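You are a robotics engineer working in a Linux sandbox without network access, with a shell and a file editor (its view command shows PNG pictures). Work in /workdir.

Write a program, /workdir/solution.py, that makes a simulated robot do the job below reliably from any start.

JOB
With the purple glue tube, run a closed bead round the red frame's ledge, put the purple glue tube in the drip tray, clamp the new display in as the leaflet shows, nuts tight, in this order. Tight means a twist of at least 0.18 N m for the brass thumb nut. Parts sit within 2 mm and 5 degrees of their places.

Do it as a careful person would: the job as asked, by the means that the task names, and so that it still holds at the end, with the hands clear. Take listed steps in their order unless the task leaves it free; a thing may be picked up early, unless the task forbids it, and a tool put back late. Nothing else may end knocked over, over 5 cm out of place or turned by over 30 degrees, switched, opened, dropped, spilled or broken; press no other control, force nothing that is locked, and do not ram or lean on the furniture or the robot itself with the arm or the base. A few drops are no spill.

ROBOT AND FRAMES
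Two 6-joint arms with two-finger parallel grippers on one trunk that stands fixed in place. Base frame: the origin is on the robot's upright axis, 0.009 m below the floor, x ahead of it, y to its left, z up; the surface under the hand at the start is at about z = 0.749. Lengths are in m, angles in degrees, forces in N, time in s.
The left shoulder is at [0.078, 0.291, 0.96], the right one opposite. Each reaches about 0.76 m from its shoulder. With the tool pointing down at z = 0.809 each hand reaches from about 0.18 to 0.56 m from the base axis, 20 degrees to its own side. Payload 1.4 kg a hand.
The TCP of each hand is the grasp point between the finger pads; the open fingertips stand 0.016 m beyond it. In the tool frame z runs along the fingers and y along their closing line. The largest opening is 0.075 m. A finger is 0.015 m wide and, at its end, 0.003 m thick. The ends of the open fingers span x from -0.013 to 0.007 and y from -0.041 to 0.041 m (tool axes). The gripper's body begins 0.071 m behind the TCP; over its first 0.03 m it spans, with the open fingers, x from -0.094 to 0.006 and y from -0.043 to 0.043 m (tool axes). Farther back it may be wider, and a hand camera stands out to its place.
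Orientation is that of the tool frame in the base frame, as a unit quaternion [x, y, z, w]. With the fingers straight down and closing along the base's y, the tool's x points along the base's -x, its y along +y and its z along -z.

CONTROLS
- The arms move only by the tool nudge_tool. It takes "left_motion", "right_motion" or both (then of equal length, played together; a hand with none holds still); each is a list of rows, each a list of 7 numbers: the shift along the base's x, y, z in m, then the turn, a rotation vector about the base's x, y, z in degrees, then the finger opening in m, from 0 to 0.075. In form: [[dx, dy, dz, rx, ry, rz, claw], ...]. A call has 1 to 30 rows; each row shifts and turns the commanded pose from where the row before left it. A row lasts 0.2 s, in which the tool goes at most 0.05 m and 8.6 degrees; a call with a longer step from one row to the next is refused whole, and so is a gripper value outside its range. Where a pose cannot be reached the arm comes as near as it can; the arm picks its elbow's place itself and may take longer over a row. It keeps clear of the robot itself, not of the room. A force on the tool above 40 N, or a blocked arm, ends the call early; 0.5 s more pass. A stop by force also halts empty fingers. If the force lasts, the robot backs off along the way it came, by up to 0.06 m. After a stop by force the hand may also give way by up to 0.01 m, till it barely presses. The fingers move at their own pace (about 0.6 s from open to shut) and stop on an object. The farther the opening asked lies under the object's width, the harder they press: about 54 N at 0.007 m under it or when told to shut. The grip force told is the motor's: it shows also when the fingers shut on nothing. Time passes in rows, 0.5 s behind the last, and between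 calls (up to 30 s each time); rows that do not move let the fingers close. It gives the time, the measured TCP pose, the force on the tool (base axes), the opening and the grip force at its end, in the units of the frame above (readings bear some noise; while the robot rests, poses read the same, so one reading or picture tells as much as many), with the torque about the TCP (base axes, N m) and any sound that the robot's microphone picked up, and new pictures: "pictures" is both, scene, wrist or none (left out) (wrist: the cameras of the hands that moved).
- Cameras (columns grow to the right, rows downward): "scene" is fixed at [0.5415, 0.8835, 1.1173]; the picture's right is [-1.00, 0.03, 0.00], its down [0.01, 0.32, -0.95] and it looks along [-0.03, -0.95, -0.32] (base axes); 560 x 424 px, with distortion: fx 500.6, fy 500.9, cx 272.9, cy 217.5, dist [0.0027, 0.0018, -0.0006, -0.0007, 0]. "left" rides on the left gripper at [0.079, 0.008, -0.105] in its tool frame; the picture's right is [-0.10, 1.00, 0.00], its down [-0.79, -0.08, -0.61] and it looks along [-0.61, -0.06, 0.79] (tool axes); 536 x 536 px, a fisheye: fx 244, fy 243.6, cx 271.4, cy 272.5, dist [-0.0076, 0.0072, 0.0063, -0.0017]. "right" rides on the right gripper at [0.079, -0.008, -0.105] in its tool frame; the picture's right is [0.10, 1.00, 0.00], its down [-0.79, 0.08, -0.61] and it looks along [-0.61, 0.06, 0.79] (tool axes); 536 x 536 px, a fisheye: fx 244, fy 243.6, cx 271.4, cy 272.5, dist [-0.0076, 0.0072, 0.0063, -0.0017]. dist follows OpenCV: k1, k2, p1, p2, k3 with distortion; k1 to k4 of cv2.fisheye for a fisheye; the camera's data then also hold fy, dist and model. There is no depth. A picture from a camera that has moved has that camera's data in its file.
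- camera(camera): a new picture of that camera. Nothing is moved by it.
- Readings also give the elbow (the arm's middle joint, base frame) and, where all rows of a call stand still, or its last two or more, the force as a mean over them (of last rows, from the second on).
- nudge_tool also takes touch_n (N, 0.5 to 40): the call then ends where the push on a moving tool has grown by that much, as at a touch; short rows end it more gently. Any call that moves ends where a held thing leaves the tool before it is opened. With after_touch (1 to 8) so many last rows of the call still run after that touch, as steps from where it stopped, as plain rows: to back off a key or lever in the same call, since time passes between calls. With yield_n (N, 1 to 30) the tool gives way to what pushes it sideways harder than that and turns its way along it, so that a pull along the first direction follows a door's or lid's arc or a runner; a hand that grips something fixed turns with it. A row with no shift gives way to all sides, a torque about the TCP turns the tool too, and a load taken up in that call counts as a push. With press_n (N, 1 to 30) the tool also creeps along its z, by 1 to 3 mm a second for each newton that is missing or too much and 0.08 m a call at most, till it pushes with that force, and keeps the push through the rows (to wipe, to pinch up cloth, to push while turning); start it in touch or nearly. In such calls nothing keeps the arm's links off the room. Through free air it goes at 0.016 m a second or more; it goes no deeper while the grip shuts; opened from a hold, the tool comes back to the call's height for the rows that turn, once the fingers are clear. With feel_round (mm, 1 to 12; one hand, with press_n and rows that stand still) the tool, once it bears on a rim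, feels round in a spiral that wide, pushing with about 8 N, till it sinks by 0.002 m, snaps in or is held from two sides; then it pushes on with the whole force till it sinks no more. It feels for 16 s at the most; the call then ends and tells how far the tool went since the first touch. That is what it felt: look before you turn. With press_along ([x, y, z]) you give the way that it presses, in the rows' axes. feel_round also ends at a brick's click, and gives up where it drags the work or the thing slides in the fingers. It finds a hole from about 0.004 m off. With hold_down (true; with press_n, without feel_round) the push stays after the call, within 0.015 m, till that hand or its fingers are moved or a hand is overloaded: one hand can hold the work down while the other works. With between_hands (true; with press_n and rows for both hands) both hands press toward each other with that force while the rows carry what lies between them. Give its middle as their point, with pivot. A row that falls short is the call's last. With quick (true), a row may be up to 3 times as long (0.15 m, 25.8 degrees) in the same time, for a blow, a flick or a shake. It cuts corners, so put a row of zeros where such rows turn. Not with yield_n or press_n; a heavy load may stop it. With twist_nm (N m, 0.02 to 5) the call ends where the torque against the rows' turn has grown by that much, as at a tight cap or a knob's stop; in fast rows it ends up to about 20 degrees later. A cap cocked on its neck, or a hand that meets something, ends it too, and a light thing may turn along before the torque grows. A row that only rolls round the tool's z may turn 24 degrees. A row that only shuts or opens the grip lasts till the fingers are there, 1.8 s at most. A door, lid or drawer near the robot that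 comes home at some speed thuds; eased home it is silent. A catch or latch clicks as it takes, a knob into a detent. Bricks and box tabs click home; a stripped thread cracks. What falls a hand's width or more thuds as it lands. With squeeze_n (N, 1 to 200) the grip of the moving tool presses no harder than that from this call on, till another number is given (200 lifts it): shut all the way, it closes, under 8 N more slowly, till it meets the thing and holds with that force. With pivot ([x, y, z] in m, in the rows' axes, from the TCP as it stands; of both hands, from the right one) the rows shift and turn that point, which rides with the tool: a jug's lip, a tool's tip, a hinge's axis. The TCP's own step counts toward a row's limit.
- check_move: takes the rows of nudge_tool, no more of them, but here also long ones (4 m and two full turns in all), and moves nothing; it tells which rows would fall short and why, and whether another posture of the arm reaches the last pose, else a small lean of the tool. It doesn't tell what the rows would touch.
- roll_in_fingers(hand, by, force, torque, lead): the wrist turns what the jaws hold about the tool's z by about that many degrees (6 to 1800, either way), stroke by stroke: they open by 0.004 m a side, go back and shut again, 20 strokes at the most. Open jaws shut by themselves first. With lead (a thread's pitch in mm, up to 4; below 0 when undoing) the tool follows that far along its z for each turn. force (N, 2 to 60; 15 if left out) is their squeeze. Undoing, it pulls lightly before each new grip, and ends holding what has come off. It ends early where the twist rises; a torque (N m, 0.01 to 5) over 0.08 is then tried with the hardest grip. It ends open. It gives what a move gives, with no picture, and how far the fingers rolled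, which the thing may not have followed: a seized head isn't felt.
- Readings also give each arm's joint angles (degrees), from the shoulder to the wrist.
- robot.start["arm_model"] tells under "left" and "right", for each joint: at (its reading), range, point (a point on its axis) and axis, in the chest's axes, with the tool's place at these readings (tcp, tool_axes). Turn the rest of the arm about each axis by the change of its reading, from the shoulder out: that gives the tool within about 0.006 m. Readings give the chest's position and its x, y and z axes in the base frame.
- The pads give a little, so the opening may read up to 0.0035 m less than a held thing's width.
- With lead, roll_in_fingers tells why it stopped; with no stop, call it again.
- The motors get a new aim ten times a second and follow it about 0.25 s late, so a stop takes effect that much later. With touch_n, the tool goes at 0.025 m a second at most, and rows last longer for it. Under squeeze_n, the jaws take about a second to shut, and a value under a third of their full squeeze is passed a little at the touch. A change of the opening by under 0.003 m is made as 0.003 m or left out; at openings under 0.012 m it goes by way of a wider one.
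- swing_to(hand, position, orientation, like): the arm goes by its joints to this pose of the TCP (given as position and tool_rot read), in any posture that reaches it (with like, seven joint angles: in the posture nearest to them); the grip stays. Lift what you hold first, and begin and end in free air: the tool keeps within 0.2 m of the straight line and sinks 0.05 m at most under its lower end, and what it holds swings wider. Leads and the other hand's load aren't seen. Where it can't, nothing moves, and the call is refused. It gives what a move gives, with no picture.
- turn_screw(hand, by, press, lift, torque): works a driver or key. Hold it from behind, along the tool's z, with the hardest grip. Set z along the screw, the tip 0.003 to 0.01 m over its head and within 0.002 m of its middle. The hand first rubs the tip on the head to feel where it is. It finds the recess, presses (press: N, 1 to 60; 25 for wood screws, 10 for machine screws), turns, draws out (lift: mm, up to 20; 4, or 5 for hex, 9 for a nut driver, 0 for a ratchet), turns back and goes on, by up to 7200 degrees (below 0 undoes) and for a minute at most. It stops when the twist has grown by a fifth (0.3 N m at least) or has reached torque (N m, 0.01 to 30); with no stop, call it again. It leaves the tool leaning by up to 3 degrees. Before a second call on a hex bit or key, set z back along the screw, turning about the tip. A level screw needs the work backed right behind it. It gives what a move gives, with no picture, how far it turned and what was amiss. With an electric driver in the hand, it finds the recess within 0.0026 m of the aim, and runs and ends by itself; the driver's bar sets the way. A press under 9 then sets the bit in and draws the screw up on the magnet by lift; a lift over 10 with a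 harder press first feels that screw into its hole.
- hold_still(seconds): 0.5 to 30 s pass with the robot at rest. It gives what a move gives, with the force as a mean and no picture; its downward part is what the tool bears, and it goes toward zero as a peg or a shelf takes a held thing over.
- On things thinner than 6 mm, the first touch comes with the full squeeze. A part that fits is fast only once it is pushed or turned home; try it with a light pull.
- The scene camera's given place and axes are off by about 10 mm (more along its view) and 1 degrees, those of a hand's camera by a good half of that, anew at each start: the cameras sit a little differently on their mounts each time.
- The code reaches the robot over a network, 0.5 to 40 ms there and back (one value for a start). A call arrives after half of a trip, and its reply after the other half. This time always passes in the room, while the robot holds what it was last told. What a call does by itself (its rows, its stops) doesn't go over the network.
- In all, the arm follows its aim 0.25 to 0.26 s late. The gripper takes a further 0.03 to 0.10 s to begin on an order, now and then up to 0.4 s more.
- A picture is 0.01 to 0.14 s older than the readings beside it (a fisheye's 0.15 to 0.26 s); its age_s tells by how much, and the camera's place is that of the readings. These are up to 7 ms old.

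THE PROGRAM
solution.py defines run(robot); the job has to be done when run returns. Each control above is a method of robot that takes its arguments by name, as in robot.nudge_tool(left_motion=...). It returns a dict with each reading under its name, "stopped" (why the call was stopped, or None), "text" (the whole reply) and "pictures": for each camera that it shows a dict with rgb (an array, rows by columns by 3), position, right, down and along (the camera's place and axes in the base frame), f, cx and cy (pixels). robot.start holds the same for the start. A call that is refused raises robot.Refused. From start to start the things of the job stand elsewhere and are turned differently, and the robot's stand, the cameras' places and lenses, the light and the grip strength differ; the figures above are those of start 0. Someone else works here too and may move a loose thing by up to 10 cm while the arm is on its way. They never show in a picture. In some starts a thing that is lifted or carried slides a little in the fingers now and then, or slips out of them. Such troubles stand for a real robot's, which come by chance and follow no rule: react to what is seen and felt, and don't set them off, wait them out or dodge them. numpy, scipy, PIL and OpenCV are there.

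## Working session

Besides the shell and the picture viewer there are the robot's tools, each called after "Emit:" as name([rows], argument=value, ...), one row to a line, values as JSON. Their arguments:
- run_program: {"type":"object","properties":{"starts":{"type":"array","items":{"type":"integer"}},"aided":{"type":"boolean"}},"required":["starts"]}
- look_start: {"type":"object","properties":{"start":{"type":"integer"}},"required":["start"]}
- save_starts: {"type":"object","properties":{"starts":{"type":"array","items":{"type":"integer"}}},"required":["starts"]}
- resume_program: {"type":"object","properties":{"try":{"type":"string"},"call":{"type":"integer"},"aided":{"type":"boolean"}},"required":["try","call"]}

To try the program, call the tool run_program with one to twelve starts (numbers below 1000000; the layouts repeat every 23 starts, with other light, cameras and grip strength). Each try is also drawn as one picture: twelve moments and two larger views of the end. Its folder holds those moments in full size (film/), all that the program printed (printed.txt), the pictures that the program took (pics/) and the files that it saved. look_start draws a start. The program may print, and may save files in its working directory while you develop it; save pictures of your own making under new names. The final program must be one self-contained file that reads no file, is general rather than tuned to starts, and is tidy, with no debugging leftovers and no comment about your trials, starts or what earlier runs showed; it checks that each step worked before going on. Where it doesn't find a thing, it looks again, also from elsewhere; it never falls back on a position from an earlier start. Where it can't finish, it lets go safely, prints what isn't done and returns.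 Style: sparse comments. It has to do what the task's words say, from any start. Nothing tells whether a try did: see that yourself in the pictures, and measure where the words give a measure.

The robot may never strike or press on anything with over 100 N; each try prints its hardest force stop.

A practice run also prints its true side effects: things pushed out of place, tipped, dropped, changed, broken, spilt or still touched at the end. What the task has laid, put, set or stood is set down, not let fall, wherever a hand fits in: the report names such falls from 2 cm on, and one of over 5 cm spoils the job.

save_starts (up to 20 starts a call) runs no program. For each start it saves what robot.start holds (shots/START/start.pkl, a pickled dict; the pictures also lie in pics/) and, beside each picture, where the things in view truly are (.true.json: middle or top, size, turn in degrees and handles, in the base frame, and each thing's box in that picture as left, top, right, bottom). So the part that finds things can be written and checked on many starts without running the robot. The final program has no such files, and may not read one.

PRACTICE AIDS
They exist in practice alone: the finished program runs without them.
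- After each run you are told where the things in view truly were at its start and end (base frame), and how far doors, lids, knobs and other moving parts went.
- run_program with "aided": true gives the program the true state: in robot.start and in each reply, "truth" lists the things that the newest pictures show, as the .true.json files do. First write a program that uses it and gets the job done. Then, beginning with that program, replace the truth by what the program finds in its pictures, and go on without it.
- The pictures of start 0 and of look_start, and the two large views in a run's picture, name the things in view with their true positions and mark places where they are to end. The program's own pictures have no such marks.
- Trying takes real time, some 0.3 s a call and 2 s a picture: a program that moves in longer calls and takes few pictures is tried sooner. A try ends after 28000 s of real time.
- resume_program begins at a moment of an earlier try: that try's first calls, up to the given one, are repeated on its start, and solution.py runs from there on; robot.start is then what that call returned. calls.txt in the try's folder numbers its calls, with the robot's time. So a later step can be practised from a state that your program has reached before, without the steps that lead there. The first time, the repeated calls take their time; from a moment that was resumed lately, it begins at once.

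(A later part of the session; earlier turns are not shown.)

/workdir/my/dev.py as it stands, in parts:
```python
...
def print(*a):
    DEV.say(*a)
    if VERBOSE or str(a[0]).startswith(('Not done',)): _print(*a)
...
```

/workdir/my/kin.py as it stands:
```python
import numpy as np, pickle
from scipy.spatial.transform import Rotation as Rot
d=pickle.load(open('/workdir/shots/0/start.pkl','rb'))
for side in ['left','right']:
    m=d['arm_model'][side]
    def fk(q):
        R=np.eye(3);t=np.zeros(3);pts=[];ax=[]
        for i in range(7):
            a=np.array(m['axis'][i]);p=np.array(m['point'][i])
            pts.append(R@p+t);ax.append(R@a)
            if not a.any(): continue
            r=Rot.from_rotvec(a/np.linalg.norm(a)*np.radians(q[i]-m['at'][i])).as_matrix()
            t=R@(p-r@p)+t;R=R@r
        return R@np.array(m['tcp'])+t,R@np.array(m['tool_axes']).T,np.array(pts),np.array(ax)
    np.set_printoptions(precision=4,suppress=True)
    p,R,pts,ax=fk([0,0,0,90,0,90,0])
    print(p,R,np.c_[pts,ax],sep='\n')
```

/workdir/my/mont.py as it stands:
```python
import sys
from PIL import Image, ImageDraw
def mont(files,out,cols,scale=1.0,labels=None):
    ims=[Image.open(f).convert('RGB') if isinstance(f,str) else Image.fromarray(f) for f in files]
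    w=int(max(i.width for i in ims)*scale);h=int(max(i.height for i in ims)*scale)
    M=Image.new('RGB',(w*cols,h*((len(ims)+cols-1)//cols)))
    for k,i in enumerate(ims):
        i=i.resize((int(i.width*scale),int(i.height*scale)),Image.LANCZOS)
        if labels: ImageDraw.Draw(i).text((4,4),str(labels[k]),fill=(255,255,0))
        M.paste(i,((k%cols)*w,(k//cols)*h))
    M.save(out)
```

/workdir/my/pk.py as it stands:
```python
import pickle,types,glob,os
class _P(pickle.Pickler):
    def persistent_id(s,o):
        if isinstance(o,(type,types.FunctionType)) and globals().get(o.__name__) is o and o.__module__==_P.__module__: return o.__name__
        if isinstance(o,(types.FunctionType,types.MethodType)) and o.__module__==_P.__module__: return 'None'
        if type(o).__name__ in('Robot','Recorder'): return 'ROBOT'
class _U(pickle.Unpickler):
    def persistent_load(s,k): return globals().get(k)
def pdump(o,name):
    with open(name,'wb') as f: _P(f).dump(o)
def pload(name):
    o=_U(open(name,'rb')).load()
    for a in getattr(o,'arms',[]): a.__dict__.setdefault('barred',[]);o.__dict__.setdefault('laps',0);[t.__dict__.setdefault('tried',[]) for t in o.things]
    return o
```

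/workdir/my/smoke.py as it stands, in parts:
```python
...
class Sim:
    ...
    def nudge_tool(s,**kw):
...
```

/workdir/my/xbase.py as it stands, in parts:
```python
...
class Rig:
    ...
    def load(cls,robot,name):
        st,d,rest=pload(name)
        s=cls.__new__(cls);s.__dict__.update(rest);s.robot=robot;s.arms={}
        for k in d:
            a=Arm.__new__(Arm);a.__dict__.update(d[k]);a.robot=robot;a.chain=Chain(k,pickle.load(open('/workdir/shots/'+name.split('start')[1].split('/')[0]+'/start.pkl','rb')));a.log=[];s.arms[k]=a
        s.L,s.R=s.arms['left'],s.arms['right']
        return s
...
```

View /workdir/runs/064_start190/film.png

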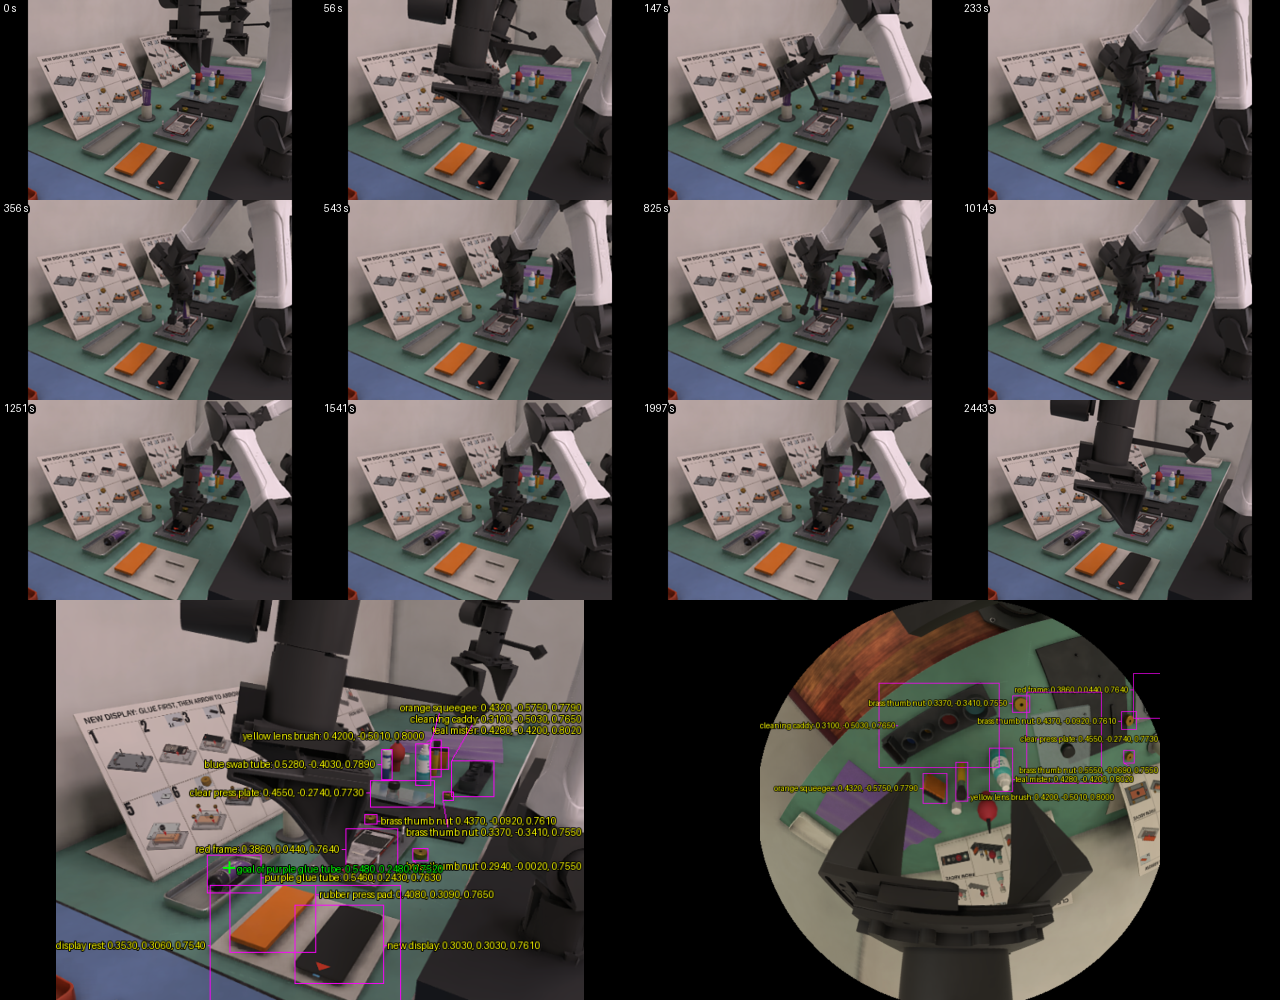

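```bash
cd /workdir && cat src/arm.py; ls runs/064_start190 | head; sed -n '1100,1130p' runs/064_start190/calls.txt | cut -c1-260
```

```text
# ----------------------------------------------------------------- one arm

DOWN = np.diag([-1.0, 1, -1])
JOINTS = np.arange(6)


class Setback(Exception):
    """A step did not work out and may be tried again."""


def facing(azimuth, tilt=0.0, lean=0.0):
    """Tool axes: fingers down, tipped outward by tilt and sideways by lean, seen along azimuth."""
    return rot(Z * azimuth) @ rot(X * lean) @ rot(-Y * tilt) @ DOWN


def moved(T, shift):
    return pose(T[:3, 3] + shift, T[:3, :3])


def gap(A, B, point=(0, 0, 0)):
    """Shift of a point that rides along, and turn, that lead from pose A to pose B."""
    return np.r_[apply(B, point) - apply(A, point), rotvec(B @ inv(A))]


def between(A, B, share):
    step = gap(A, B) * share
    return pose(A[:3, 3] + step[:3], rot(step[3:]) @ A[:3, :3])


def line(A, B, stride):
    step = gap(A, B)
    count = max(1, math.ceil(max(norm(step[:3]) / stride, norm(step[3:]) / rad(5))))
    return [between(A, B, (k + 1) / count) for k in range(count)]


class Friction:
    """Running estimate of each joint's dead band: its middle, its half width and the kick that just moves it."""

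    USUAL = rad([[0, -0.15, -0.2, -0.05, 0, 0], [0.6, 1.15, 0.9, 0.9, 0.7, 0.5], [0.5, 1.3, 0.9, 0.4, 0.5, 0.4]])
    DOUBT = rad([[0.15, 0.3, 0.35, 0.45, 0.2, 0.2], [0.1, 0.25, 0.2, 0.1, 0.1, 0.08], [0.2, 0.5, 0.4, 0.2, 0.15, 0.15]])
    JITTER = rad([0.2, 0.25, 0.25, 0.27, 0.2, 0.2])
    REST = rad([0.35, 0.7, 0.5, 0.5, 0.35, 0.3])
    YIELD = np.array([0.45, 0.65, 0.58, 0.45, 0.42, 0.36])
    PASSED = 0.65
    # A kick would fling the arm across the free play of its first joint.
    KICKED = JOINTS > 0

    def __init__(self):
        self.state = self.USUAL.copy()
        self.wide = np.einsum("kj,kl->jkl", self.DOUBT ** 2, np.eye(3))
        self.cover = self.wide.copy()
        self.burden = np.zeros(6)

    @property
    def middle(self):
        return self.state[0] + self.burden

    def forget(self, share):
        share = min(share, 1)
        self.cover += share * (self.wide - self.cover)
        self.state[1:] += 0.4 * share * (self.USUAL - self.state)[1:]

    def learn(self, slopes, surprise, used, noise):
        H = np.array(slopes).T
        spread = np.einsum("jkl,jl->jk", self.cover, H)
        gain = spread / ((spread * H).sum(1) + noise ** 2)[:, None] * used[:, None]
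        self.state += gain.T * np.clip(surprise, -rad(1.2), rad(1.2))
        self.cover -= np.einsum("jk,jl->jkl", gain, spread)
        self.forget(0.02)

    def lead(self, change):
        return self.middle + self.state[1] * np.clip(change / rad(0.12), -1, 1)

    def held(self, lag, went, wanted, rough=1.0):
        way = np.sign(np.where(abs(went) > rad(0.1), went, wanted))
        surprise = lag - self.middle - way * self.state[1]
        stuck = (abs(went) <= rad(0.1)) & (surprise * way > 0)
        self.learn([way * way, way, 0 * way], surprise + stuck * way * self.JITTER / 2,
                   stuck | (abs(went) > rad(0.1)), self.JITTER * rough)

    def kick(self, change):
        way = np.sign(change) * self.KICKED
        rest = np.where(self.KICKED, self.middle + way * self.REST, change + self.lead(change))
        return rest, way * np.clip(self.state[2] + abs(change) / self.YIELD, 0, rad(4))

    def kicked(self, went, wanted):
        way = np.sign(wanted)
        surprise = (wanted - went) * way / self.YIELD + (went * way < rad(0.03)) * self.JITTER / 2
        self.learn([way / self.PASSED, 0 * way, way * way], surprise, way != 0, self.JITTER * 1.3)


def sighting(view, fit, shift=0.0, turn=0.0):
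    """A landmark's pose in the camera's frame, with the matrix that whitens its errors."""
    seen = inv(view.pose) @ fit.pose
    lever = np.eye(6)
    lever[:3, 3:] = np.cross(np.eye(3), inv(seen)[:3, 3])
    cover = 2 * fit.cover + lever * np.repeat([shift, turn], 3) ** 2 @ lever.T
    return view.q, seen, np.linalg.inv(np.linalg.cholesky(cover))


def sag(q):
    lift, fore, hand = np.cumsum(q[1:4])
    fore, level = math.cos(fore - 0.24), math.cos(hand)
    return rad([0, 0.22 * math.sin(lift) + 0.14 * fore + 0.04 * level, 0.43 * fore + 0.12 * level,
                0.73 * level, -0.62 * math.sin(q[4]) * math.sin(hand), 0])


class Arm:
    """Commands one soft arm in joint space and keeps track of where its tool truly is."""

    PLAY = rad(0.16)
    STIFFNESS = np.array([80, 80, 80, 40, 10, 10])
    # Joint offsets, shift and tilt of the foot, length of the upper arm.
    USUAL = np.r_[np.zeros(10), rad(-0.95), 0]
    DOUBT = np.r_[rad([2, 0.3, 0.4, 3.5, 1.5, 3]), 0.025, 0.025, 0.02, rad([0.3, 0.3]), 0.002]

    def __init__(self, robot, side):
        start = robot.start
        self.robot, self.side = robot, side
        self.chain, self.true = Chain(side, start), Chain(side, start)
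        self.adjust(self.USUAL)
        self.local = np.zeros(6)
        self.q = self.chain.joints(start)
        self.log = []  #DEV
        self.claw = OPEN
        self.load = None
        self.friction = Friction()
        self.note(start)
        self.aim, self.calls = self.read, 0
        self.sightings, self.barred = [], []
        self.lens = View(start["pictures"][side])
        self.mount = self.lens.pose = find_mount(self.lens, side, self.read, self.opening)

    def note(self, reply):
        self.reply = reply
        self.opening = reply[self.side + "_opening"]
        self.read = pose(reply[self.side + "_position"], Rotation.from_quat(reply[self.side + "_tool_rot"]).as_matrix())
        q = self.chain.joints(reply)
        weight = np.repeat([7.0, 0.9], 3)
        J = self.jacobian(q) * weight[:, None]
        q = q + np.linalg.solve(J.T @ J + np.eye(6), J.T @ (weight * gap(self.chain.forward(q), self.read)))
        self.play = q[0] - self.PLAY, q[0] + self.PLAY
        q[0] = np.clip(self.q[0], *self.play)
        self.q = q
        self.friction.burden = J[2] / weight[2] / self.STIFFNESS * (self.load.weight if self.load else 0)

    def jacobian(self, q, point=(0, 0, 0)):
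        T = self.chain.forward(q)
        return np.stack([gap(T, self.chain.forward(q + 1e-5 * d), point) / 1e-5 for d in np.eye(6)], 1)

    def adjust(self, errors):
        self.errors = errors
        self.true.UPPER = Chain.UPPER + errors[11]
        self.base = pose(self.chain.foot + errors[6:9], rot([*errors[9:11], 0])) @ pose(-self.chain.foot)

    def place(self, q):
        return self.base @ self.true.forward(q + self.errors[:6] + self.local + sag(q))

    @property
    def tool(self):
        return self.place(self.q)

    def solve(self, T):
        q = self.true.inverse(inv(self.base) @ T)
        if q is None:
            return None
        q = q - self.errors[:6] - self.local
        q = q - sag(q)
        return q if (q > Chain.LOW).all() and (q < Chain.HIGH).all() else None

    def reach(self, T):
        q = self.solve(T)
        if q is None:
            raise Setback(f"the {self.side} arm does not reach there")
        return q

    def bearing(self, point):
        x, y = (point - self.chain.foot)[:2]
        return math.atan2(y, x)

    def misfit(self, sighting, mark, change=0):
        q, seen, whiten = sighting
        return whiten @ gap(np.eye(4), inv(mark) @ self.place(q + change) @ self.mount @ seen)

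    def calibrate(self, mark):
        """Fit the arm's errors to all sightings of a landmark."""
        def residuals(x):
            self.adjust(self.USUAL + x * self.DOUBT)
            return np.concatenate([x, *(self.misfit(sighting, mark) for sighting in self.sightings)])

        self.local = np.zeros(6)
        residuals(least_squares(residuals, (self.errors - self.USUAL) / self.DOUBT, loss="soft_l1", f_scale=3).x)

    def pin(self, sighting, mark):
        """Take up what is left of the arm's error in this posture."""
        def residuals(change):
            return np.r_[self.misfit(sighting, mark, change), (self.local + change) / rad(0.25)]

        change = least_squares(residuals, np.zeros(6), x_scale=0.01).x
        slack = (JOINTS == 0) * (np.clip(self.q[0] + change[0], *self.play) - self.q[0])
        self.q, self.local = self.q + slack, self.local + change - slack

    def send(self, path, **options):
        for row in range(0, len(path), 30):
            rows = []
            for q in path[row:row + 30]:
                T = self.chain.forward(q)
                step = gap(self.aim, T)
                rows.append([*step[:3].tolist(), *deg(step[3:]).tolist(), float(self.claw)])
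                self.aim = T
            try:
                reply = self.robot.nudge_tool(**{self.side + "_motion": rows}, **options)
            except self.robot.Refused as why:
                reply = dict(self.reply, stopped=str(why))
            self.note(reply)
            self.calls += 1
            self.log.append((np.array(path[row:row + 30]), self.claw, {k: v for k, v in reply.items() if k.startswith(self.side) or k == "clock"}, self.q))  #DEV
            [print("   >>", x) for x in reply["text"].split("\n") if "joints allow" not in x and "so far" not in x and (":" not in x[:24] or "reach" in x or not x.startswith(("clock", "left", "right", "chest")))]  #DEV
            short = reply["stopped"] or "out of reach" in reply["text"]
            if "robot's body" in reply["text"]:
                self.barred.append(self.q)
            try:
                self.feel_load()
            finally:
                if short:
                    self.rejoin()
            if short:
                raise Setback(f"a move of the {self.side} arm was cut short ({reply['stopped'] or 'out of reach'})")

    def feel_load(self):
        thing = self.load
        if thing:
            thing.pose = self.tool @ thing.hold
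            if self.opening < thing.width - 0.009 or "left the tool" in str(self.reply["stopped"]):
                self.load, thing.lost = None, True
                raise Setback(f"the {thing.name} slipped out of the fingers")

    def rejoin(self):
        """Make the commanded pose known again: it is lost in a move that is cut short, and drifts from call to call."""
        self.aim, self.calls = self.read, 0
        self.friction.state[0] = Friction.USUAL[0]
        with contextlib.suppress(self.robot.Refused):
            self.note(self.robot.swing_to(hand=self.side, position=self.reply[self.side + "_position"],
                                          orientation=self.reply[self.side + "_tool_rot"],
                                          like=self.reply[self.side + "_joint angles"]))

    def aimed(self):
        q = self.chain.inverse(self.aim)
        return self.q if q is None else q

    def steps(self, a, b, speed=1.0):
        poses = [self.chain.forward(a + (b - a) * t) for t in np.linspace(0, 1, 9)]
        gaps = np.array([gap(A, B) for A, B in zip(poses, poses[1:])])
        count = math.ceil(8 * max(norm(gaps[:, :3], axis=1).max() / 0.04, norm(gaps[:, 3:], axis=1).max() / rad(8)) / speed + 1e-6)
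        return [a + (b - a) * (k + 1) / count for k in range(count)]

    def follow(self, commands, speed=1.0, rest=1, **options):
        path = [self.aimed()]
        for q in commands:
            path += self.steps(path[-1], q, speed)
        self.send(path[1:] + path[-1:] * rest, **options)

    def trace(self, path, free=True, **options):
        """Run through joint positions, each command led by the friction band."""
        before = self.q
        changes = np.diff([before, *path], axis=0)
        far = abs(changes).sum(0).max()
        options.setdefault("rest", 1 if far < rad(4) else 3)
        self.follow([q + self.friction.lead(change * min(len(path), 3)) for q, change in zip(path, changes)], **options)
        self.friction.forget(far / rad(60))
        if free:
            went = self.q - before if len(path) == 1 else changes[-1]
            self.friction.held(self.aimed() - self.q, went, changes[-1], 1 if far < rad(4) else 1.6)

    def catch_up(self, q):
        """Lift the tool the rest of the way where friction has left it short of a posture."""
        for _ in range(3):
            if self.place(q)[2, 3] - self.tool[2, 3] > 0.006:
                self.follow([np.clip(self.aimed() + q - self.q, Chain.LOW - 0.04, Chain.HIGH + 0.04)])

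    def glide(self, T, speed=0.04, **options):
        self.trace([self.reach(P) for P in line(self.tool, T, 0.2 * speed)], **options)

    def grip(self, opening, rows=4, **options):
        self.claw = opening
        self.follow([self.q + self.friction.middle], rest=rows - 1, **options)

    def clasp(self, opening, force, enough=0.0):
        for _ in range(8):
            before = self.opening
            self.grip(opening, 4, squeeze_n=force)
            if before - self.opening < 0.0005 or self.opening < enough:
                return

    def pulse(self, change, free=True):
        before = self.q
        rest, kick = self.friction.kick(change)
        self.follow([before + rest, before + rest + kick, before + rest], 1.2)
        went, kicked = self.q - before, Friction.KICKED
        if abs(went - change).max() > rad(1.4):
            self.friction = Friction()
            self.rejoin()
        elif free:
            self.friction.kicked(went, change * kicked)
            self.friction.held(self.aimed() - self.q, went * ~kicked, change * ~kicked, 0.6)
        self.log[-1] += (change, self.friction.state.copy())  #DEV

    def twist(self, point):
        """The torque on the tool about the upright through a point."""
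        return (self.reply[self.side + "_moment"] + np.cross(self.tool[:3, 3] - point, self.reply[self.side + "_contact_force"]))[2]

    def miss(self, T, point, within):
        """How far the tool is off T, in units of the tolerances (mm and degrees)."""
        return gap(self.tool, T, point) / metric(within)

    def settle(self, T, point=(0, 0, 0), within=(1, 1, 1, 1.5, 1.5, 1.5), tries=12, free=True):
        """Kick the joints over their friction in small pulses till the tool is at T."""
        scatter = rad([0.09, 0.13, 0.14, 0.13, 0.07, 0.07])
        offs = []  #DEV
        for left in range(tries, -1, -1):
            error = self.miss(T, point, within)
            offs.append(norm(gap(self.tool, T, point)[:3]) / MM); offs[-1] > min(offs) + 4 and DEV.say("STRAY", self.side, len(self.log), np.array(offs))  #DEV
            if norm(error.reshape(2, 3), axis=1).max() < 1:
                return True
            if not left:
                return False
            J = self.jacobian(self.q, point) / metric(within)[:, None]
            plans = []
            for mask in range(1, 64):
                used = (mask >> JOINTS) & 1 > 0
                change = np.zeros(6)
                change[used] = np.linalg.lstsq(J[:, used], error, rcond=None)[0]
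                plans.append((norm(error - J @ change) ** 2 + 0.3 * norm(J * scatter * used) ** 2, change))
            change = min(plans, key=first)[1]
            self.pulse(change * min(1, rad(0.9) / abs(change).max()), free)

    def ease(self, T, point=(0, 0, 0), within=(1, 1, 1, 1.5, 1.5, 1.5), stride=0.004, free=True):
        for P in line(self.tool, T, stride)[:-1]:
            self.settle(P, point, np.multiply(within, 1.5), 3, free)
        return self.settle(T, point, within, 12 if free else 4, free)

    def look(self):
        for _ in range(4):
            before = self.q
            self.note(self.robot.hold_still(seconds=0.5))
            if abs(self.q - before).max() < rad(0.1):
                break
        self.feel_load()
        reply = self.robot.camera(camera=self.side)
        view = View(reply["pictures"][self.side])
        view.q, view.pose = self.q, self.tool @ self.mount
        self.truth = reply.get("truth"); DEV.shots += 1  #DEV
        self.log.append(("look", self.q, self.opening, view.pose, DEV.shots, self.truth, self.load and self.load.pose))  #DEV
        return view.without(self.tool, gripper_solids(self.opening))
calls.txt
film
film.png
pics
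printed.txt
solution.py
1100 1203.0 s camera
1101 1206.8 s nudge_tool
1102 1208.1 s nudge_tool
1103 1209.5 s nudge_tool
1104 1210.8 s nudge_tool
1105 1212.1 s nudge_tool
1106 1213.5 s nudge_tool
1107 1214.8 s nudge_tool
1108 1216.1 s nudge_tool
1109 1217.5 s nudge_tool
1110 1218.8 s nudge_tool
1111 1220.1 s nudge_tool
1112 1221.5 s nudge_tool
1113 1222.8 s nudge_tool
1114 1224.1 s nudge_tool
1115 1225.5 s nudge_tool
1116 1226.8 s nudge_tool
1117 1227.8 s hold_still
1118 1227.8 s camera
1119 1228.9 s hold_still
1120 1228.9 s camera
1121 1232.6 s nudge_tool
1122 1234.0 s nudge_tool
1123 1235.3 s nudge_tool
1124 1236.6 s nudge_tool
1125 1238.0 s nudge_tool
1126 1239.3 s nudge_tool
1127 1240.6 s nudge_tool
1128 1242.0 s nudge_tool
1129 1243.3 s nudge_tool
1130 1244.6 s nudge_tool
```

```bash
cd /workdir && cat my/fv.py; cat my/mk.sh; ls runs/064_start190/pics | wc -l; ls runs/064_start190/pics | tail -5; cat runs/064_start190/pics/$(ls runs/064_start190/pics | tail -3 | head -1) | head -c 1500 | strings | head -20
```

```text
# fv.py RUN t0 t1 step cols scale : montage of a final-build run's pictures between two times
import sys,glob,os
sys.path.insert(0,'/workdir/my')
from mont import mont
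run=f'/workdir/runs/{sys.argv[1]}';t0,t1=map(float,sys.argv[2:4]);step=int(sys.argv[4]);cols=int(sys.argv[5]);scale=float(sys.argv[6])
cams=[l.split() for l in open(run+'/calls.txt') if l.split()[-1]=='camera']
pics=sorted((f for f in glob.glob(run+'/pics/*.png') if not os.path.basename(f).startswith('000_')),key=lambda f:int(os.path.basename(f).split('_')[0]))
assert len(cams)==len(pics),(len(cams),len(pics))
sel=[(c,p) for c,p in zip(cams,pics) if t0<=float(c[1])<=t1 and (len(sys.argv)<8 or sys.argv[7] in p)][::step]
print(len(sel))
mont([p for c,p in sel],'/workdir/my/m0.png',cols,scale,[f'{c[0]} {c[1]} {os.path.basename(p)[:-4]}' for c,p in sel])
#!/bin/bash
# usage: mk.sh "FROM='031_start21/s0';SKIP=();LAST=99;VERBOSE=1"
cd /workdir; (cat src/{kin,cam,fit,grip,arm,press,tube,parts,scan,things,plan,look,hands,job}.py my/pk.py my/dev.py; echo "FROM=None;SKIP=();LAST=99;VERBOSE=0"; echo "$1") > solution.py
750
985_left.png
991_right.json
991_right.png
993_left.json
993_left.pngbash: strings: command not found
```

```bash
cd /workdir && python my/fv.py 064_start190 1130 1300 1 6 0.6; cat my/dev.py | head -120
```

```text
16
import time,sys,os
START=int((os.getcwd().split('start')+['-1'])[1])
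np.set_printoptions(precision=1,suppress=True,linewidth=170)
class DEV:
    shots=0;tries=3;job=None;f=None
    @staticmethod
    def say(*a):
        if DEV.f is None: DEV.f=open('detail.txt','w')
        _print(f'[{DEV.shots}]',*a,file=DEV.f,flush=True)
    @staticmethod
    def tell(job,what,thing,fit,ref=None):
        ref=thing.pose if ref is None else ref
        rel=gap(np.eye(4),inv(job.press.pose)@fit.pose)/metric(np.ones(6))
        DEV.say(what,thing.name,fit.count,f'{fit.support:.2f}',fit.good,'d',gap(ref,fit.pose)/metric(np.ones(6)),'at',rel,'col',np.round(np.percentile(getattr(thing,'shares',[]),[25,50])*100) if len(getattr(thing,'shares',[])) else '',DEV.err(job,thing,fit.pose))
    @staticmethod
    def err(job,thing,T):
        key={'glue tube':('purple',.0765),'display':('new display',.0015),'rubber pad':('rubber',.004),'press plate':('clear',.0172),'thumb nut':('nut',.007),'drip tray':('drip tray',.009)}.get(thing.name)
        a=max(job.arms,key=lambda a:a.reply['clock']);tr=getattr(a,'truth',None) or []
        if not key or getattr(job,'true',None) is None: return ''
        p=apply(inv(job.press.pose)@T,Z*key[1])
        c=[apply(inv(job.true),t['centre']) for t in tr if key[0] in t['name'] and 'centre' in t]
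        return 'ERR '+str(min((p-x for x in c),key=norm)*1000) if c else ''
_print=print
def print(*a):
    DEV.say(*a)
    if VERBOSE or str(a[0]).startswith(('Not done',)): _print(*a)
def rebuild(job,robot,k):
    for a in job.arms: a.note(robot.start);a.claw=OPEN;a.load=None;a.local=a.local*0;a.rejoin()
    P=job.press.pose;job.k=k
    if k>5: job.pad.pose=moved(P,Z*.0078);job.pad.hand=job.arms[0];job.fitted=[job.display,job.pad]
    if k>6: job.plate.home=job.plate.pose;job.plate.pose=moved(P,Z*.0157);job.plate.hand=job.arms[1];job.fitted.append(job.plate)
    free=[apply(P@inv(job.true),t['centre']) for c in('scene','left','right') for t in robot.camera(camera=c)['truth'] if 'nut' in t['name']]
    for j in range(max(0,(k-7)//2)):
        n=max((n for n in job.nuts if n.stud is None),key=lambda n:min(norm(p-n.centre) for p in free))
        n.stud=j;n.home=n.pose;n.pose=P@pose(STUDS[j]-Z*.0105);n.hand=job.arms[0];n.drags=(.08,);job.fitted.append(n)
def run(robot):
    if FROM:
        job=pload(f'/workdir/runs/{FROM}.pkl');DEV.shots=job.shots
        for a in job.arms: a.robot=robot
    else:
        job=Job(robot);job.k=0
        if globals().get('SHORT'): job.dry=[0,1,30,31]
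        if 'truth' in robot.start:
            f=[t for t in robot.start['truth'] if t['name']=='red frame'][0];job.true=pose(np.array(f['centre'])-[0,0,.004],rot(Z*rad(f['yaw']+180)))
    if 'REBUILD' in globals(): rebuild(job,robot,REBUILD)
    line_=[]
    if START in globals().get('DROP',{}):
        dose=Job.dose;job.dry=list(range(DROP[START]-1,DROP[START]+8));done=[]
        def drop(self,arm,station,yaw):
            if station==DROP[START] and not done:
                done.append(1);arm.load=None;arm.grip(.04,4);self.tube.lost=True;raise Setback('test drop')
            dose(self,arm,station,yaw)
        Job.dose=drop;globals()['LAST']=3
    if globals().get('SHORT'): Job.gaps=lambda *a:[]
    try:
        if 'EXP' in globals(): return EXP(job)
        for k,(name,step) in enumerate(job.steps()):
            if k<job.k or k in SKIP: continue
            if k>LAST: break
            ok=job.attempt(step);t=max(a.reply['clock'] for a in job.arms)
            line_.append(f'{k}:{t:.1f}');DEV.say('== step',k,name,ok,t,'cpu',round(time.process_time()))
            if not ok: print('Not done:',name);break
            job.k=k+1;job.shots=DEV.shots;pdump(job,f's{k}.pkl')
        if LAST==99: job.withdraw()
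    except Exception as e:
        import traceback;DEV.say(traceback.format_exc());_print('CRASH',repr(e)[:80])
    finally:
        job.shots=DEV.shots;pdump(job,'end.pkl');_print(' '.join(line_),'pics',DEV.shots,'cpu',round(time.process_time()))
```

View /workdir/my/m0.png

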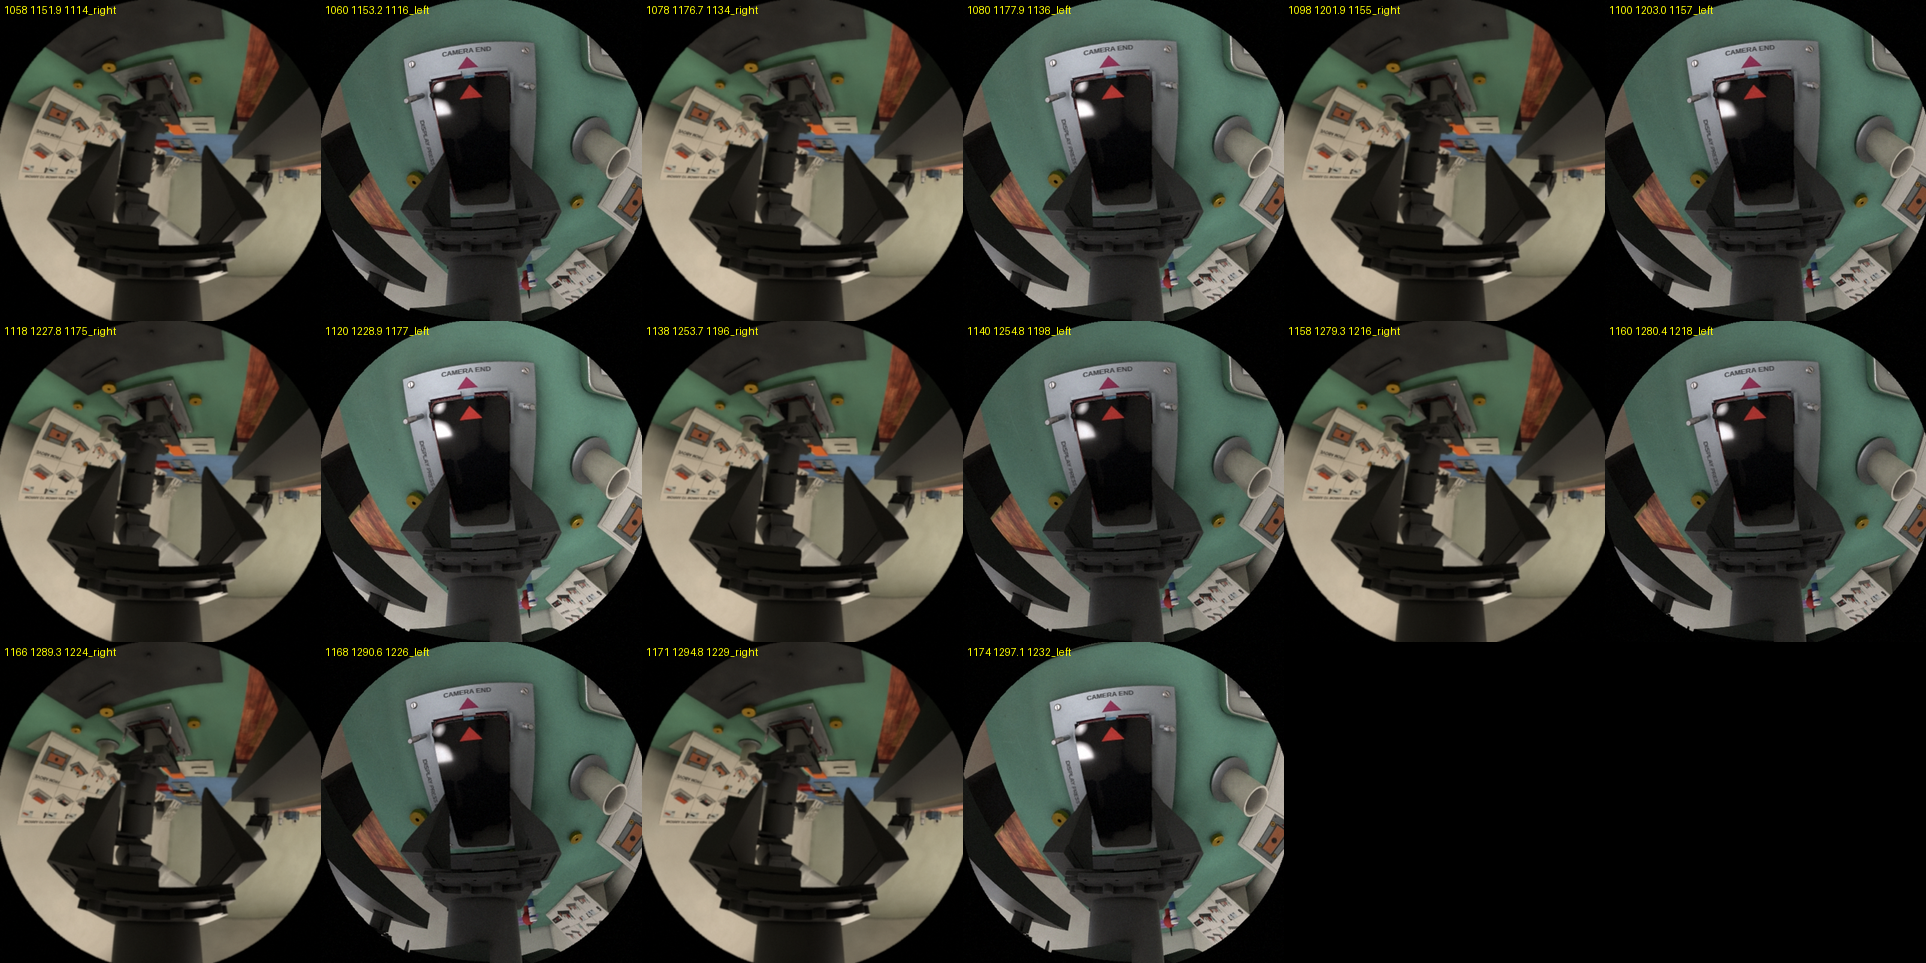

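```bash
cd /workdir && cat > solution.py <<'E'
def run(robot):
    print(robot.start["text"])
    for row in ([0,0,0,0,0,0.5,0],[0,0,0,0,0,-1,0],[0,0,0.003,0,0,0.5,0]):
        r=robot.nudge_tool(left_motion=[row,[0]*7])
        print("\n".join(l for l in r["text"].split("\n") if not l.startswith(("right","chest"))))
E
grep -n "LOW\|HIGH" src/kin.py; python - <<'E'
import json,glob,os
fs=sorted(glob.glob('/workdir/runs/064_start190/pics/*_left.json'),key=lambda f:int(os.path.basename(f).split('_')[0]))
for f in fs:
    n=int(os.path.basename(f).split('_')[0])
    if 1060<n<1400:
        d=json.load(open(f));print(n,[round(x*1000,1) for x in d['position']],[round(x*57.3,1) for x in d['right']],[round(x*57.3,1) for x in d['along']])
E
```

```text
74:    LOW = rad([-140, -80, -72, -86, -86, -116])
75:    HIGH = rad([140, 112, 80, 86, 86, 116])
1062 [304.4, 370.2, 890.0] [57.1, -5.0, 1.7] [-1.5, -32.7, -47.0]
1090 [393.9, 102.8, 902.8] [56.9, -6.7, 0.8] [-3.3, -33.3, -46.5]
1096 [393.3, 107.0, 891.3] [57.0, -5.8, 0.6] [-2.9, -33.3, -46.6]
1116 [393.4, 104.0, 887.0] [57.0, -5.7, -0.4] [-3.6, -32.8, -46.8]
1136 [392.5, 104.4, 886.5] [57.0, -5.7, 0.1] [-3.3, -33.3, -46.5]
1157 [393.3, 105.0, 886.4] [57.0, -5.8, -0.1] [-3.5, -33.2, -46.6]
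1177 [392.9, 104.7, 886.0] [57.0, -5.8, -0.0] [-3.4, -33.3, -46.5]
1198 [392.5, 106.2, 885.4] [57.0, -5.9, 0.4] [-3.1, -33.7, -46.3]
1218 [395.5, 105.2, 883.2] [56.9, -6.3, -0.8] [-4.5, -33.9, -46.0]
1226 [392.1, 105.5, 895.4] [56.9, -6.5, 0.6] [-3.4, -34.3, -45.8]
1232 [392.3, 106.9, 896.6] [57.0, -6.0, -0.0] [-3.5, -33.2, -46.5]
1253 [392.9, 105.8, 889.4] [57.0, -6.1, -0.1] [-3.6, -32.9, -46.7]
1273 [394.2, 106.1, 888.4] [57.0, -5.9, -0.1] [-3.5, -33.0, -46.7]
1293 [393.2, 106.8, 887.5] [57.0, -5.8, 0.5] [-3.0, -33.4, -46.5]
1314 [393.8, 105.4, 887.3] [57.0, -5.9, 0.4] [-3.1, -33.1, -46.7]
1334 [392.4, 105.7, 886.6] [57.0, -5.9, 1.1] [-2.6, -33.4, -46.5]
1354 [393.4, 105.2, 886.5] [57.0, -5.8, 0.9] [-2.6, -33.1, -46.7]
1361 [396.1, 107.9, 899.0] [57.0, -5.7, 0.4] [-3.0, -33.1, -46.6]
1366 [393.5, 106.3, 891.1] [57.0, -6.1, 0.7] [-3.0, -33.2, -46.6]
1387 [395.0, 106.6, 887.6] [57.0, -6.3, -0.3] [-3.9, -32.7, -46.9]
```

Emit:
resume_program(try="064_start190", call=1110)

```text
start 190: the program ran to its end; ended at 1222 s after 3 calls; force stops 0; side effects: dp frame is still touched; dp display is still touched; picture: runs/065_start190/film.png
truly, at the start (base frame, m): purple glue tube middle [0.545, 0.046, 0.837], turned 1.0 degrees; red frame middle [0.386, 0.044, 0.763], turned -179.0 degrees; drip top [0.548, 0.248, 0.752], turned -88.0 degrees; new display middle [0.305, 0.302, 0.761], turned -176.0 degrees; rubber press pad middle [0.41, 0.309, 0.765], turned -86.0 degrees; clear press plate middle [0.455, -0.274, 0.773], turned -3.0 degrees; brass thumb nut middle [0.555, -0.069, 0.755], turned -13.0 degrees; brass thumb nut middle [0.294, -0.002, 0.755], turned 131.0 degrees; brass thumb nut middle [0.437, -0.092, 0.761], turned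 39.0 degrees; brass thumb nut middle [0.337, -0.341, 0.755], turned 2.0 degrees; teal mister middle [0.428, -0.42, 0.802], turned -89.0 degrees; yellow lens brush middle [0.42, -0.501, 0.8], turned -89.0 degrees; cleaning caddy middle [0.31, -0.503, 0.765], turned -89.0 degrees; orange squeegee middle [0.432, -0.575, 0.779], turned -69.0 degrees; blue swab tube middle [0.528, -0.403, 0.789], turned -89.0 degrees; red dust blower middle [0.53, -0.488, 0.807], turned -89.0 degrees
truly, at the end (base frame, m): purple glue tube middle [0.546, 0.243, 0.763], turned 13.0 degrees; red frame middle [0.386, 0.044, 0.764], turned -179.0 degrees; drip top [0.548, 0.248, 0.752], turned -88.0 degrees; new display middle [0.388, 0.042, 0.772], turned -178.0 degrees; rubber press pad middle [0.41, 0.309, 0.765], turned -86.0 degrees; clear press plate middle [0.455, -0.274, 0.773], turned -3.0 degrees; brass thumb nut middle [0.555, -0.069, 0.755], turned -13.0 degrees; brass thumb nut middle [0.294, -0.002, 0.755], turned 131.0 degrees; brass thumb nut middle [0.437, -0.092, 0.761], turned 39.0 degrees; brass thumb nut middle [0.337, -0.341, 0.755], turned 2.0 degrees; glue stand middle [0.545, 0.046, 0.779], turned -89.0 degrees; clamp rest middle [0.378, -0.182, 0.754], turned -86.0 degrees; drip tray middle [0.548, 0.248, 0.757], turned -88.0 degrees; display rest middle [0.355, 0.306, 0.754], turned -86.0 degrees; teal mister middle [0.428, -0.42, 0.802], turned -89.0 degrees; leaflet middle [0.734, 0.104, 0.88], turned -92.0 degrees
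clock: 1218.8
left_position: [0.3861, 0.0286, 0.7803]
left_tool_rot: [0.708, 0.706, 0.014, -0.005]
left_contact_force: [1.8, -0.9, 7.6]
left_moment: [-0.03, 0.32, 0.05]
left_opening: 0.0671
left_finger_force: 30.7
left_joint angles: [44.6, 51.5, 0.0, 76.9, 52.2, 91.5, -45.6]
left_elbow: [0.2209, 0.1409, 1.1239]
right_position: [0.2987, -0.1305, 0.9482]
right_tool_rot: [-0.493, 0.753, 0.229, 0.371]
right_contact_force: [3.1, 0.7, 0.7]
right_moment: [-0.05, 0.06, -0.05]
right_opening: 0.0749
right_finger_force: 0.0
right_joint angles: [21.4, -23.8, 0.0, 141.6, 19.6, 57.2, -31.9]
right_elbow: [-0.021, -0.332, 1.2021]
left joints allow a turn about the tool's z of: [70.0, -170.0]
chest position: [0.0001, 0.0001, 0.9602]
chest axes: [[1.0, 0.0, 0.0], [0.0, 1.0, 0.0], [0.0, 0.0, 1.0]]
clock: 1219.7
left_position: [0.3864, 0.0295, 0.7801]
left_tool_rot: [0.707, 0.707, 0.013, -0.005]
left_contact_force: [0.6, -0.5, 6.9]
left_moment: [-0.03, 0.15, 0.01]
left_opening: 0.0671
left_finger_force: 30.7
left_joint angles: [44.5, 51.5, 0.0, 76.9, 52.2, 91.5, -45.5]
left_elbow: [0.2221, 0.141, 1.1239]
left joints allow a turn about the tool's z of: [70.0, -170.0]
clock: 1220.6
left_position: [0.3865, 0.0295, 0.7801]
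left_tool_rot: [0.708, 0.706, 0.013, -0.005]
left_contact_force: [0.5, 0.5, 6.6]
left_moment: [-0.07, 0.21, 0.02]
left_opening: 0.0671
left_finger_force: 30.6
left_joint angles: [44.5, 51.5, 0.0, 76.9, 52.2, 91.5, -45.6]
left_elbow: [0.2221, 0.141, 1.1239]
left joints allow a turn about the tool's z of: [70.0, -170.0]
clock: 1221.6
left_position: [0.3864, 0.0298, 0.7803]
left_tool_rot: [0.708, 0.706, 0.013, -0.005]
left_contact_force: [1.0, -0.9, 5.3]
left_moment: [-0.04, 0.17, 0.01]
left_opening: 0.0671
left_finger_force: 30.0
left_joint angles: [44.5, 51.5, 0.0, 76.9, 52.3, 91.5, -45.6]
left_elbow: [0.2221, 0.141, 1.1239]
left joints allow a turn about the tool's z of: [70.0, -170.0]
```

```bash
cd /workdir && cat src/cam.py; grep -n "fillConvexPoly" -B8 -A3 src/{fit,grip,scan,things,plan}.py; my/mk.sh "LAST=4"
```

```text
# ----------------------------------------------------------------- cameras

class View:
    """One picture with its lens and the camera's pose."""

    def __init__(self, picture):
        self.rgb = np.asarray(picture["rgb"], np.float32)
        axes = np.array([picture["right"], picture["down"], picture["along"]], float).T
        self.pose = pose(picture["position"], rot(rotvec(axes)))
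        self.focal = np.array([picture["f"], picture.get("fy", picture["f"])])
        self.centre = np.array([picture["cx"], picture["cy"]])
        self.dist = np.asarray(picture.get("dist", np.zeros(5)), float)
        self.fisheye = picture.get("model") == "fisheye"
        h, w = self.rgb.shape[:2]
        self.usable = np.zeros((h, w), np.uint8)
        self.usable[2:-2, 2:-2] = 1
        if self.fisheye:
            rows, cols = np.mgrid[:h, :w]
            self.usable[np.hypot(cols - self.centre[0], rows - self.centre[1]) > w / 2 - 3] = 0

    def _bend(self, t):
        k = self.dist
        if self.fisheye:
            return 1 + t ** 2 * (k[0] + t ** 2 * (k[1] + t ** 2 * (k[2] + t ** 2 * k[3])))
        return 1 + t ** 2 * (k[0] + t ** 2 * k[1])

    def project(self, p):
        p = np.asarray(p, float)
        r = np.hypot(p[..., 0], p[..., 1]) + 1e-12
        t = np.minimum(np.arctan2(r, p[..., 2]), 1.4)
        if not self.fisheye:
            t = np.tan(t)
        return p[..., :2] * (t * self._bend(t) / r)[..., None] * self.focal + self.centre

    def pixel(self, points):
        return self.project(apply(inv(self.pose), points))

    def ray(self, pixels):
        m = (np.asarray(pixels, float) - self.centre) / self.focal
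        t = r = norm(m, axis=-1, keepdims=True) + 1e-12
        for _ in range(4):
            t = r / self._bend(t)
        if not self.fisheye:
            t = np.arctan(t)
        return np.concatenate([m / r * np.sin(t), np.cos(t)], -1)

    def sample(self, image, pixels, how=cv2.INTER_LINEAR):
        uv = np.asarray(pixels, np.float32)
        flat = uv.reshape(-1, uv.shape[-2], 2)
        return cv2.remap(image, flat, None, how).reshape(uv.shape[:-1] + image.shape[2:])

    def sees(self, pixels):
        return self.sample(self.usable, pixels, cv2.INTER_NEAREST) > 0

    def within(self, T):
        """The same view, placed in the frame T."""
        view = copy.copy(self)
        view.pose = inv(T) @ self.pose
        return view

    def without(self, T, solids):
        """The same view less the pixels that convex solids at pose T cover."""
        view = copy.copy(self)
        view.usable = self.usable.copy()
        for solid in solids:
            points = apply(inv(self.pose) @ T, ((solid[:, None] + solid) / 2).reshape(-1, 3))
            points = points[points[:, 2] > 0]
            if len(points) > 2:
                hull = cv2.convexHull(np.round(self.project(points)).astype(np.int32))
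                cv2.fillConvexPoly(view.usable, hull, 0)
                cv2.polylines(view.usable, [hull], True, 0, 4)
        return view
src/scan.py-103-    def __init__(self, views, table):
src/scan.py-104-        flat = tones(views, self.GRID + Z * table)
src/scan.py-105-        cast = np.ma.median(flat - np.ma.median(flat, 0), (1, 2), keepdims=True)
src/scan.py-106-        ground = np.ma.median(flat - cast, 0)
src/scan.py-107-        mat = ndimage.binary_opening((ground[..., 1] - ground[..., ::2].max(2) > 0.08).filled(False))
src/scan.py-108-        green = np.ma.median(ground[mat], 0)
src/scan.py-109-        self.bare = ((ground - green).std(2) < 0.05).filled(False)
src/scan.py-110-        self.dull = (ground.std(2) < 0.15).filled(False) & ~self.bare
src/scan.py:111:        mat = cv2.fillConvexPoly(mat.astype(np.uint8), cv2.convexHull(np.argwhere(mat.T)), 1)
src/scan.py-112-        mat = ndimage.binary_erosion(mat, iterations=6, border_value=1)
src/scan.py-113-        posts = []
src/scan.py-114-        for height in (0.03, 0.045, 0.06):
```

Emit:
run_program(starts=[190,194], aided=true)

```text
start 190: the program ran to its end; ended at 2067 s after 1792 calls; force stops 0; side effects: none; picture: runs/066_start190/film.png
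truly, at the start (base frame, m): purple glue tube middle [0.545, 0.046, 0.837], turned 1.0 degrees; red frame middle [0.386, 0.044, 0.763], turned -179.0 degrees; drip top [0.548, 0.248, 0.752], turned -88.0 degrees; new display middle [0.305, 0.302, 0.761], turned -176.0 degrees; rubber press pad middle [0.41, 0.309, 0.765], turned -86.0 degrees; clear press plate middle [0.455, -0.274, 0.773], turned -3.0 degrees; brass thumb nut middle [0.555, -0.069, 0.755], turned -13.0 degrees; brass thumb nut middle [0.294, -0.002, 0.755], turned 131.0 degrees; brass thumb nut middle [0.437, -0.092, 0.761], turned 39.0 degrees; brass thumb nut middle [0.337, -0.341, 0.755], turned 2.0 degrees; teal mister middle [0.428, -0.42, 0.802], turned -89.0 degrees; yellow lens brush middle [0.42, -0.501, 0.8], turned -89.0 degrees; cleaning caddy middle [0.31, -0.503, 0.765], turned -89.0 degrees; orange squeegee middle [0.432, -0.575, 0.779], turned -69.0 degrees; blue swab tube middle [0.528, -0.403, 0.789], turned -89.0 degrees; red dust blower middle [0.53, -0.488, 0.807], turned -89.0 degrees
truly, at the end (base frame, m): purple glue tube middle [0.546, 0.245, 0.763], turned 3.0 degrees; red frame middle [0.386, 0.044, 0.764], turned -179.0 degrees; drip top [0.548, 0.248, 0.752], turned -88.0 degrees; new display middle [0.389, 0.044, 0.767], turned -178.0 degrees; rubber press pad middle [0.41, 0.309, 0.765], turned -86.0 degrees; clear press plate middle [0.455, -0.274, 0.773], turned -3.0 degrees; brass thumb nut middle [0.555, -0.069, 0.755], turned -13.0 degrees; brass thumb nut middle [0.294, -0.002, 0.755], turned 131.0 degrees; brass thumb nut middle [0.437, -0.092, 0.761], turned 39.0 degrees; brass thumb nut middle [0.337, -0.341, 0.755], turned 2.0 degrees; clamp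 rest middle [0.378, -0.182, 0.754], turned -86.0 degrees; display rest middle [0.355, 0.306, 0.754], turned -86.0 degrees; blue port board middle [0.43, 0.574, 0.763], turned -89.0 degrees; teal mister middle [0.428, -0.42, 0.802], turned -89.0 degrees; spares rest middle [0.429, 0.619, 0.754], turned -89.0 degrees; blue swab tube middle [0.528, -0.403, 0.789], turned -89.0 degrees
Not done: the display into the frame
0:85.4 1:85.4 2:1017.7 3:1058.2 4:2067.4 pics 340 cpu 179

start 194: the program ran to its end; ended at 1479 s after 1233 calls; force stops 0; side effects: none; picture: runs/066_start194/film.png
truly, at the start (base frame, m): purple glue tube middle [0.628, 0.057, 0.833], turned -14.0 degrees; red frame middle [0.473, 0.112, 0.759], turned -176.0 degrees; drip top [0.63, 0.31, 0.748], turned -88.0 degrees; new display middle [0.392, 0.338, 0.757], turned -165.0 degrees; rubber press pad middle [0.493, 0.365, 0.761], turned -75.0 degrees; clear press plate middle [0.611, -0.19, 0.769], turned -84.0 degrees; brass thumb nut middle [0.486, -0.027, 0.757], turned -135.0 degrees; brass thumb nut middle [0.477, -0.134, 0.757], turned -28.0 degrees; brass thumb nut middle [0.391, -0.067, 0.757], turned 97.0 degrees; brass thumb nut middle [0.386, 0.02, 0.751], turned 166.0 degrees; cleaning caddy middle [0.425, -0.438, 0.761], turned -86.0 degrees; yellow lens brush middle [0.535, -0.429, 0.796], turned -86.0 degrees; teal mister middle [0.539, -0.349, 0.798], turned -86.0 degrees; display rest middle [0.44, 0.351, 0.75], turned -75.0 degrees; orange squeegee middle [0.551, -0.503, 0.775], turned -66.0 degrees; red dust blower middle [0.644, -0.411, 0.803], turned -86.0 degrees
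truly, at the end (base frame, m): purple glue tube middle [0.621, 0.31, 0.759], turned 4.0 degrees; red frame middle [0.473, 0.112, 0.759], turned -176.0 degrees; drip top [0.63, 0.31, 0.748], turned -88.0 degrees; new display middle [0.473, 0.113, 0.762], turned -176.0 degrees; rubber press pad middle [0.493, 0.365, 0.761], turned -75.0 degrees; clear press plate middle [0.611, -0.19, 0.769], turned -84.0 degrees; brass thumb nut middle [0.486, -0.027, 0.757], turned -135.0 degrees; brass thumb nut middle [0.477, -0.134, 0.757], turned -28.0 degrees; brass thumb nut middle [0.391, -0.067, 0.757], turned 97.0 degrees; brass thumb nut middle [0.386, 0.02, 0.751], turned 166.0 degrees; glue stand middle [0.628, 0.057, 0.775], turned -104.0 degrees; clamp rest middle [0.512, -0.102, 0.75], turned -86.0 degrees; drip tray middle [0.63, 0.31, 0.753], turned -88.0 degrees; cleaning caddy middle [0.425, -0.438, 0.761], turned -86.0 degrees; display rest middle [0.44, 0.351, 0.75], turned -75.0 degrees; leaflet middle [0.824, 0.124, 0.876], turned -90.0 degrees
0:514.0 1:514.0 2:1347.8 3:1380.6 4:1479.5 pics 314 cpu 179
```

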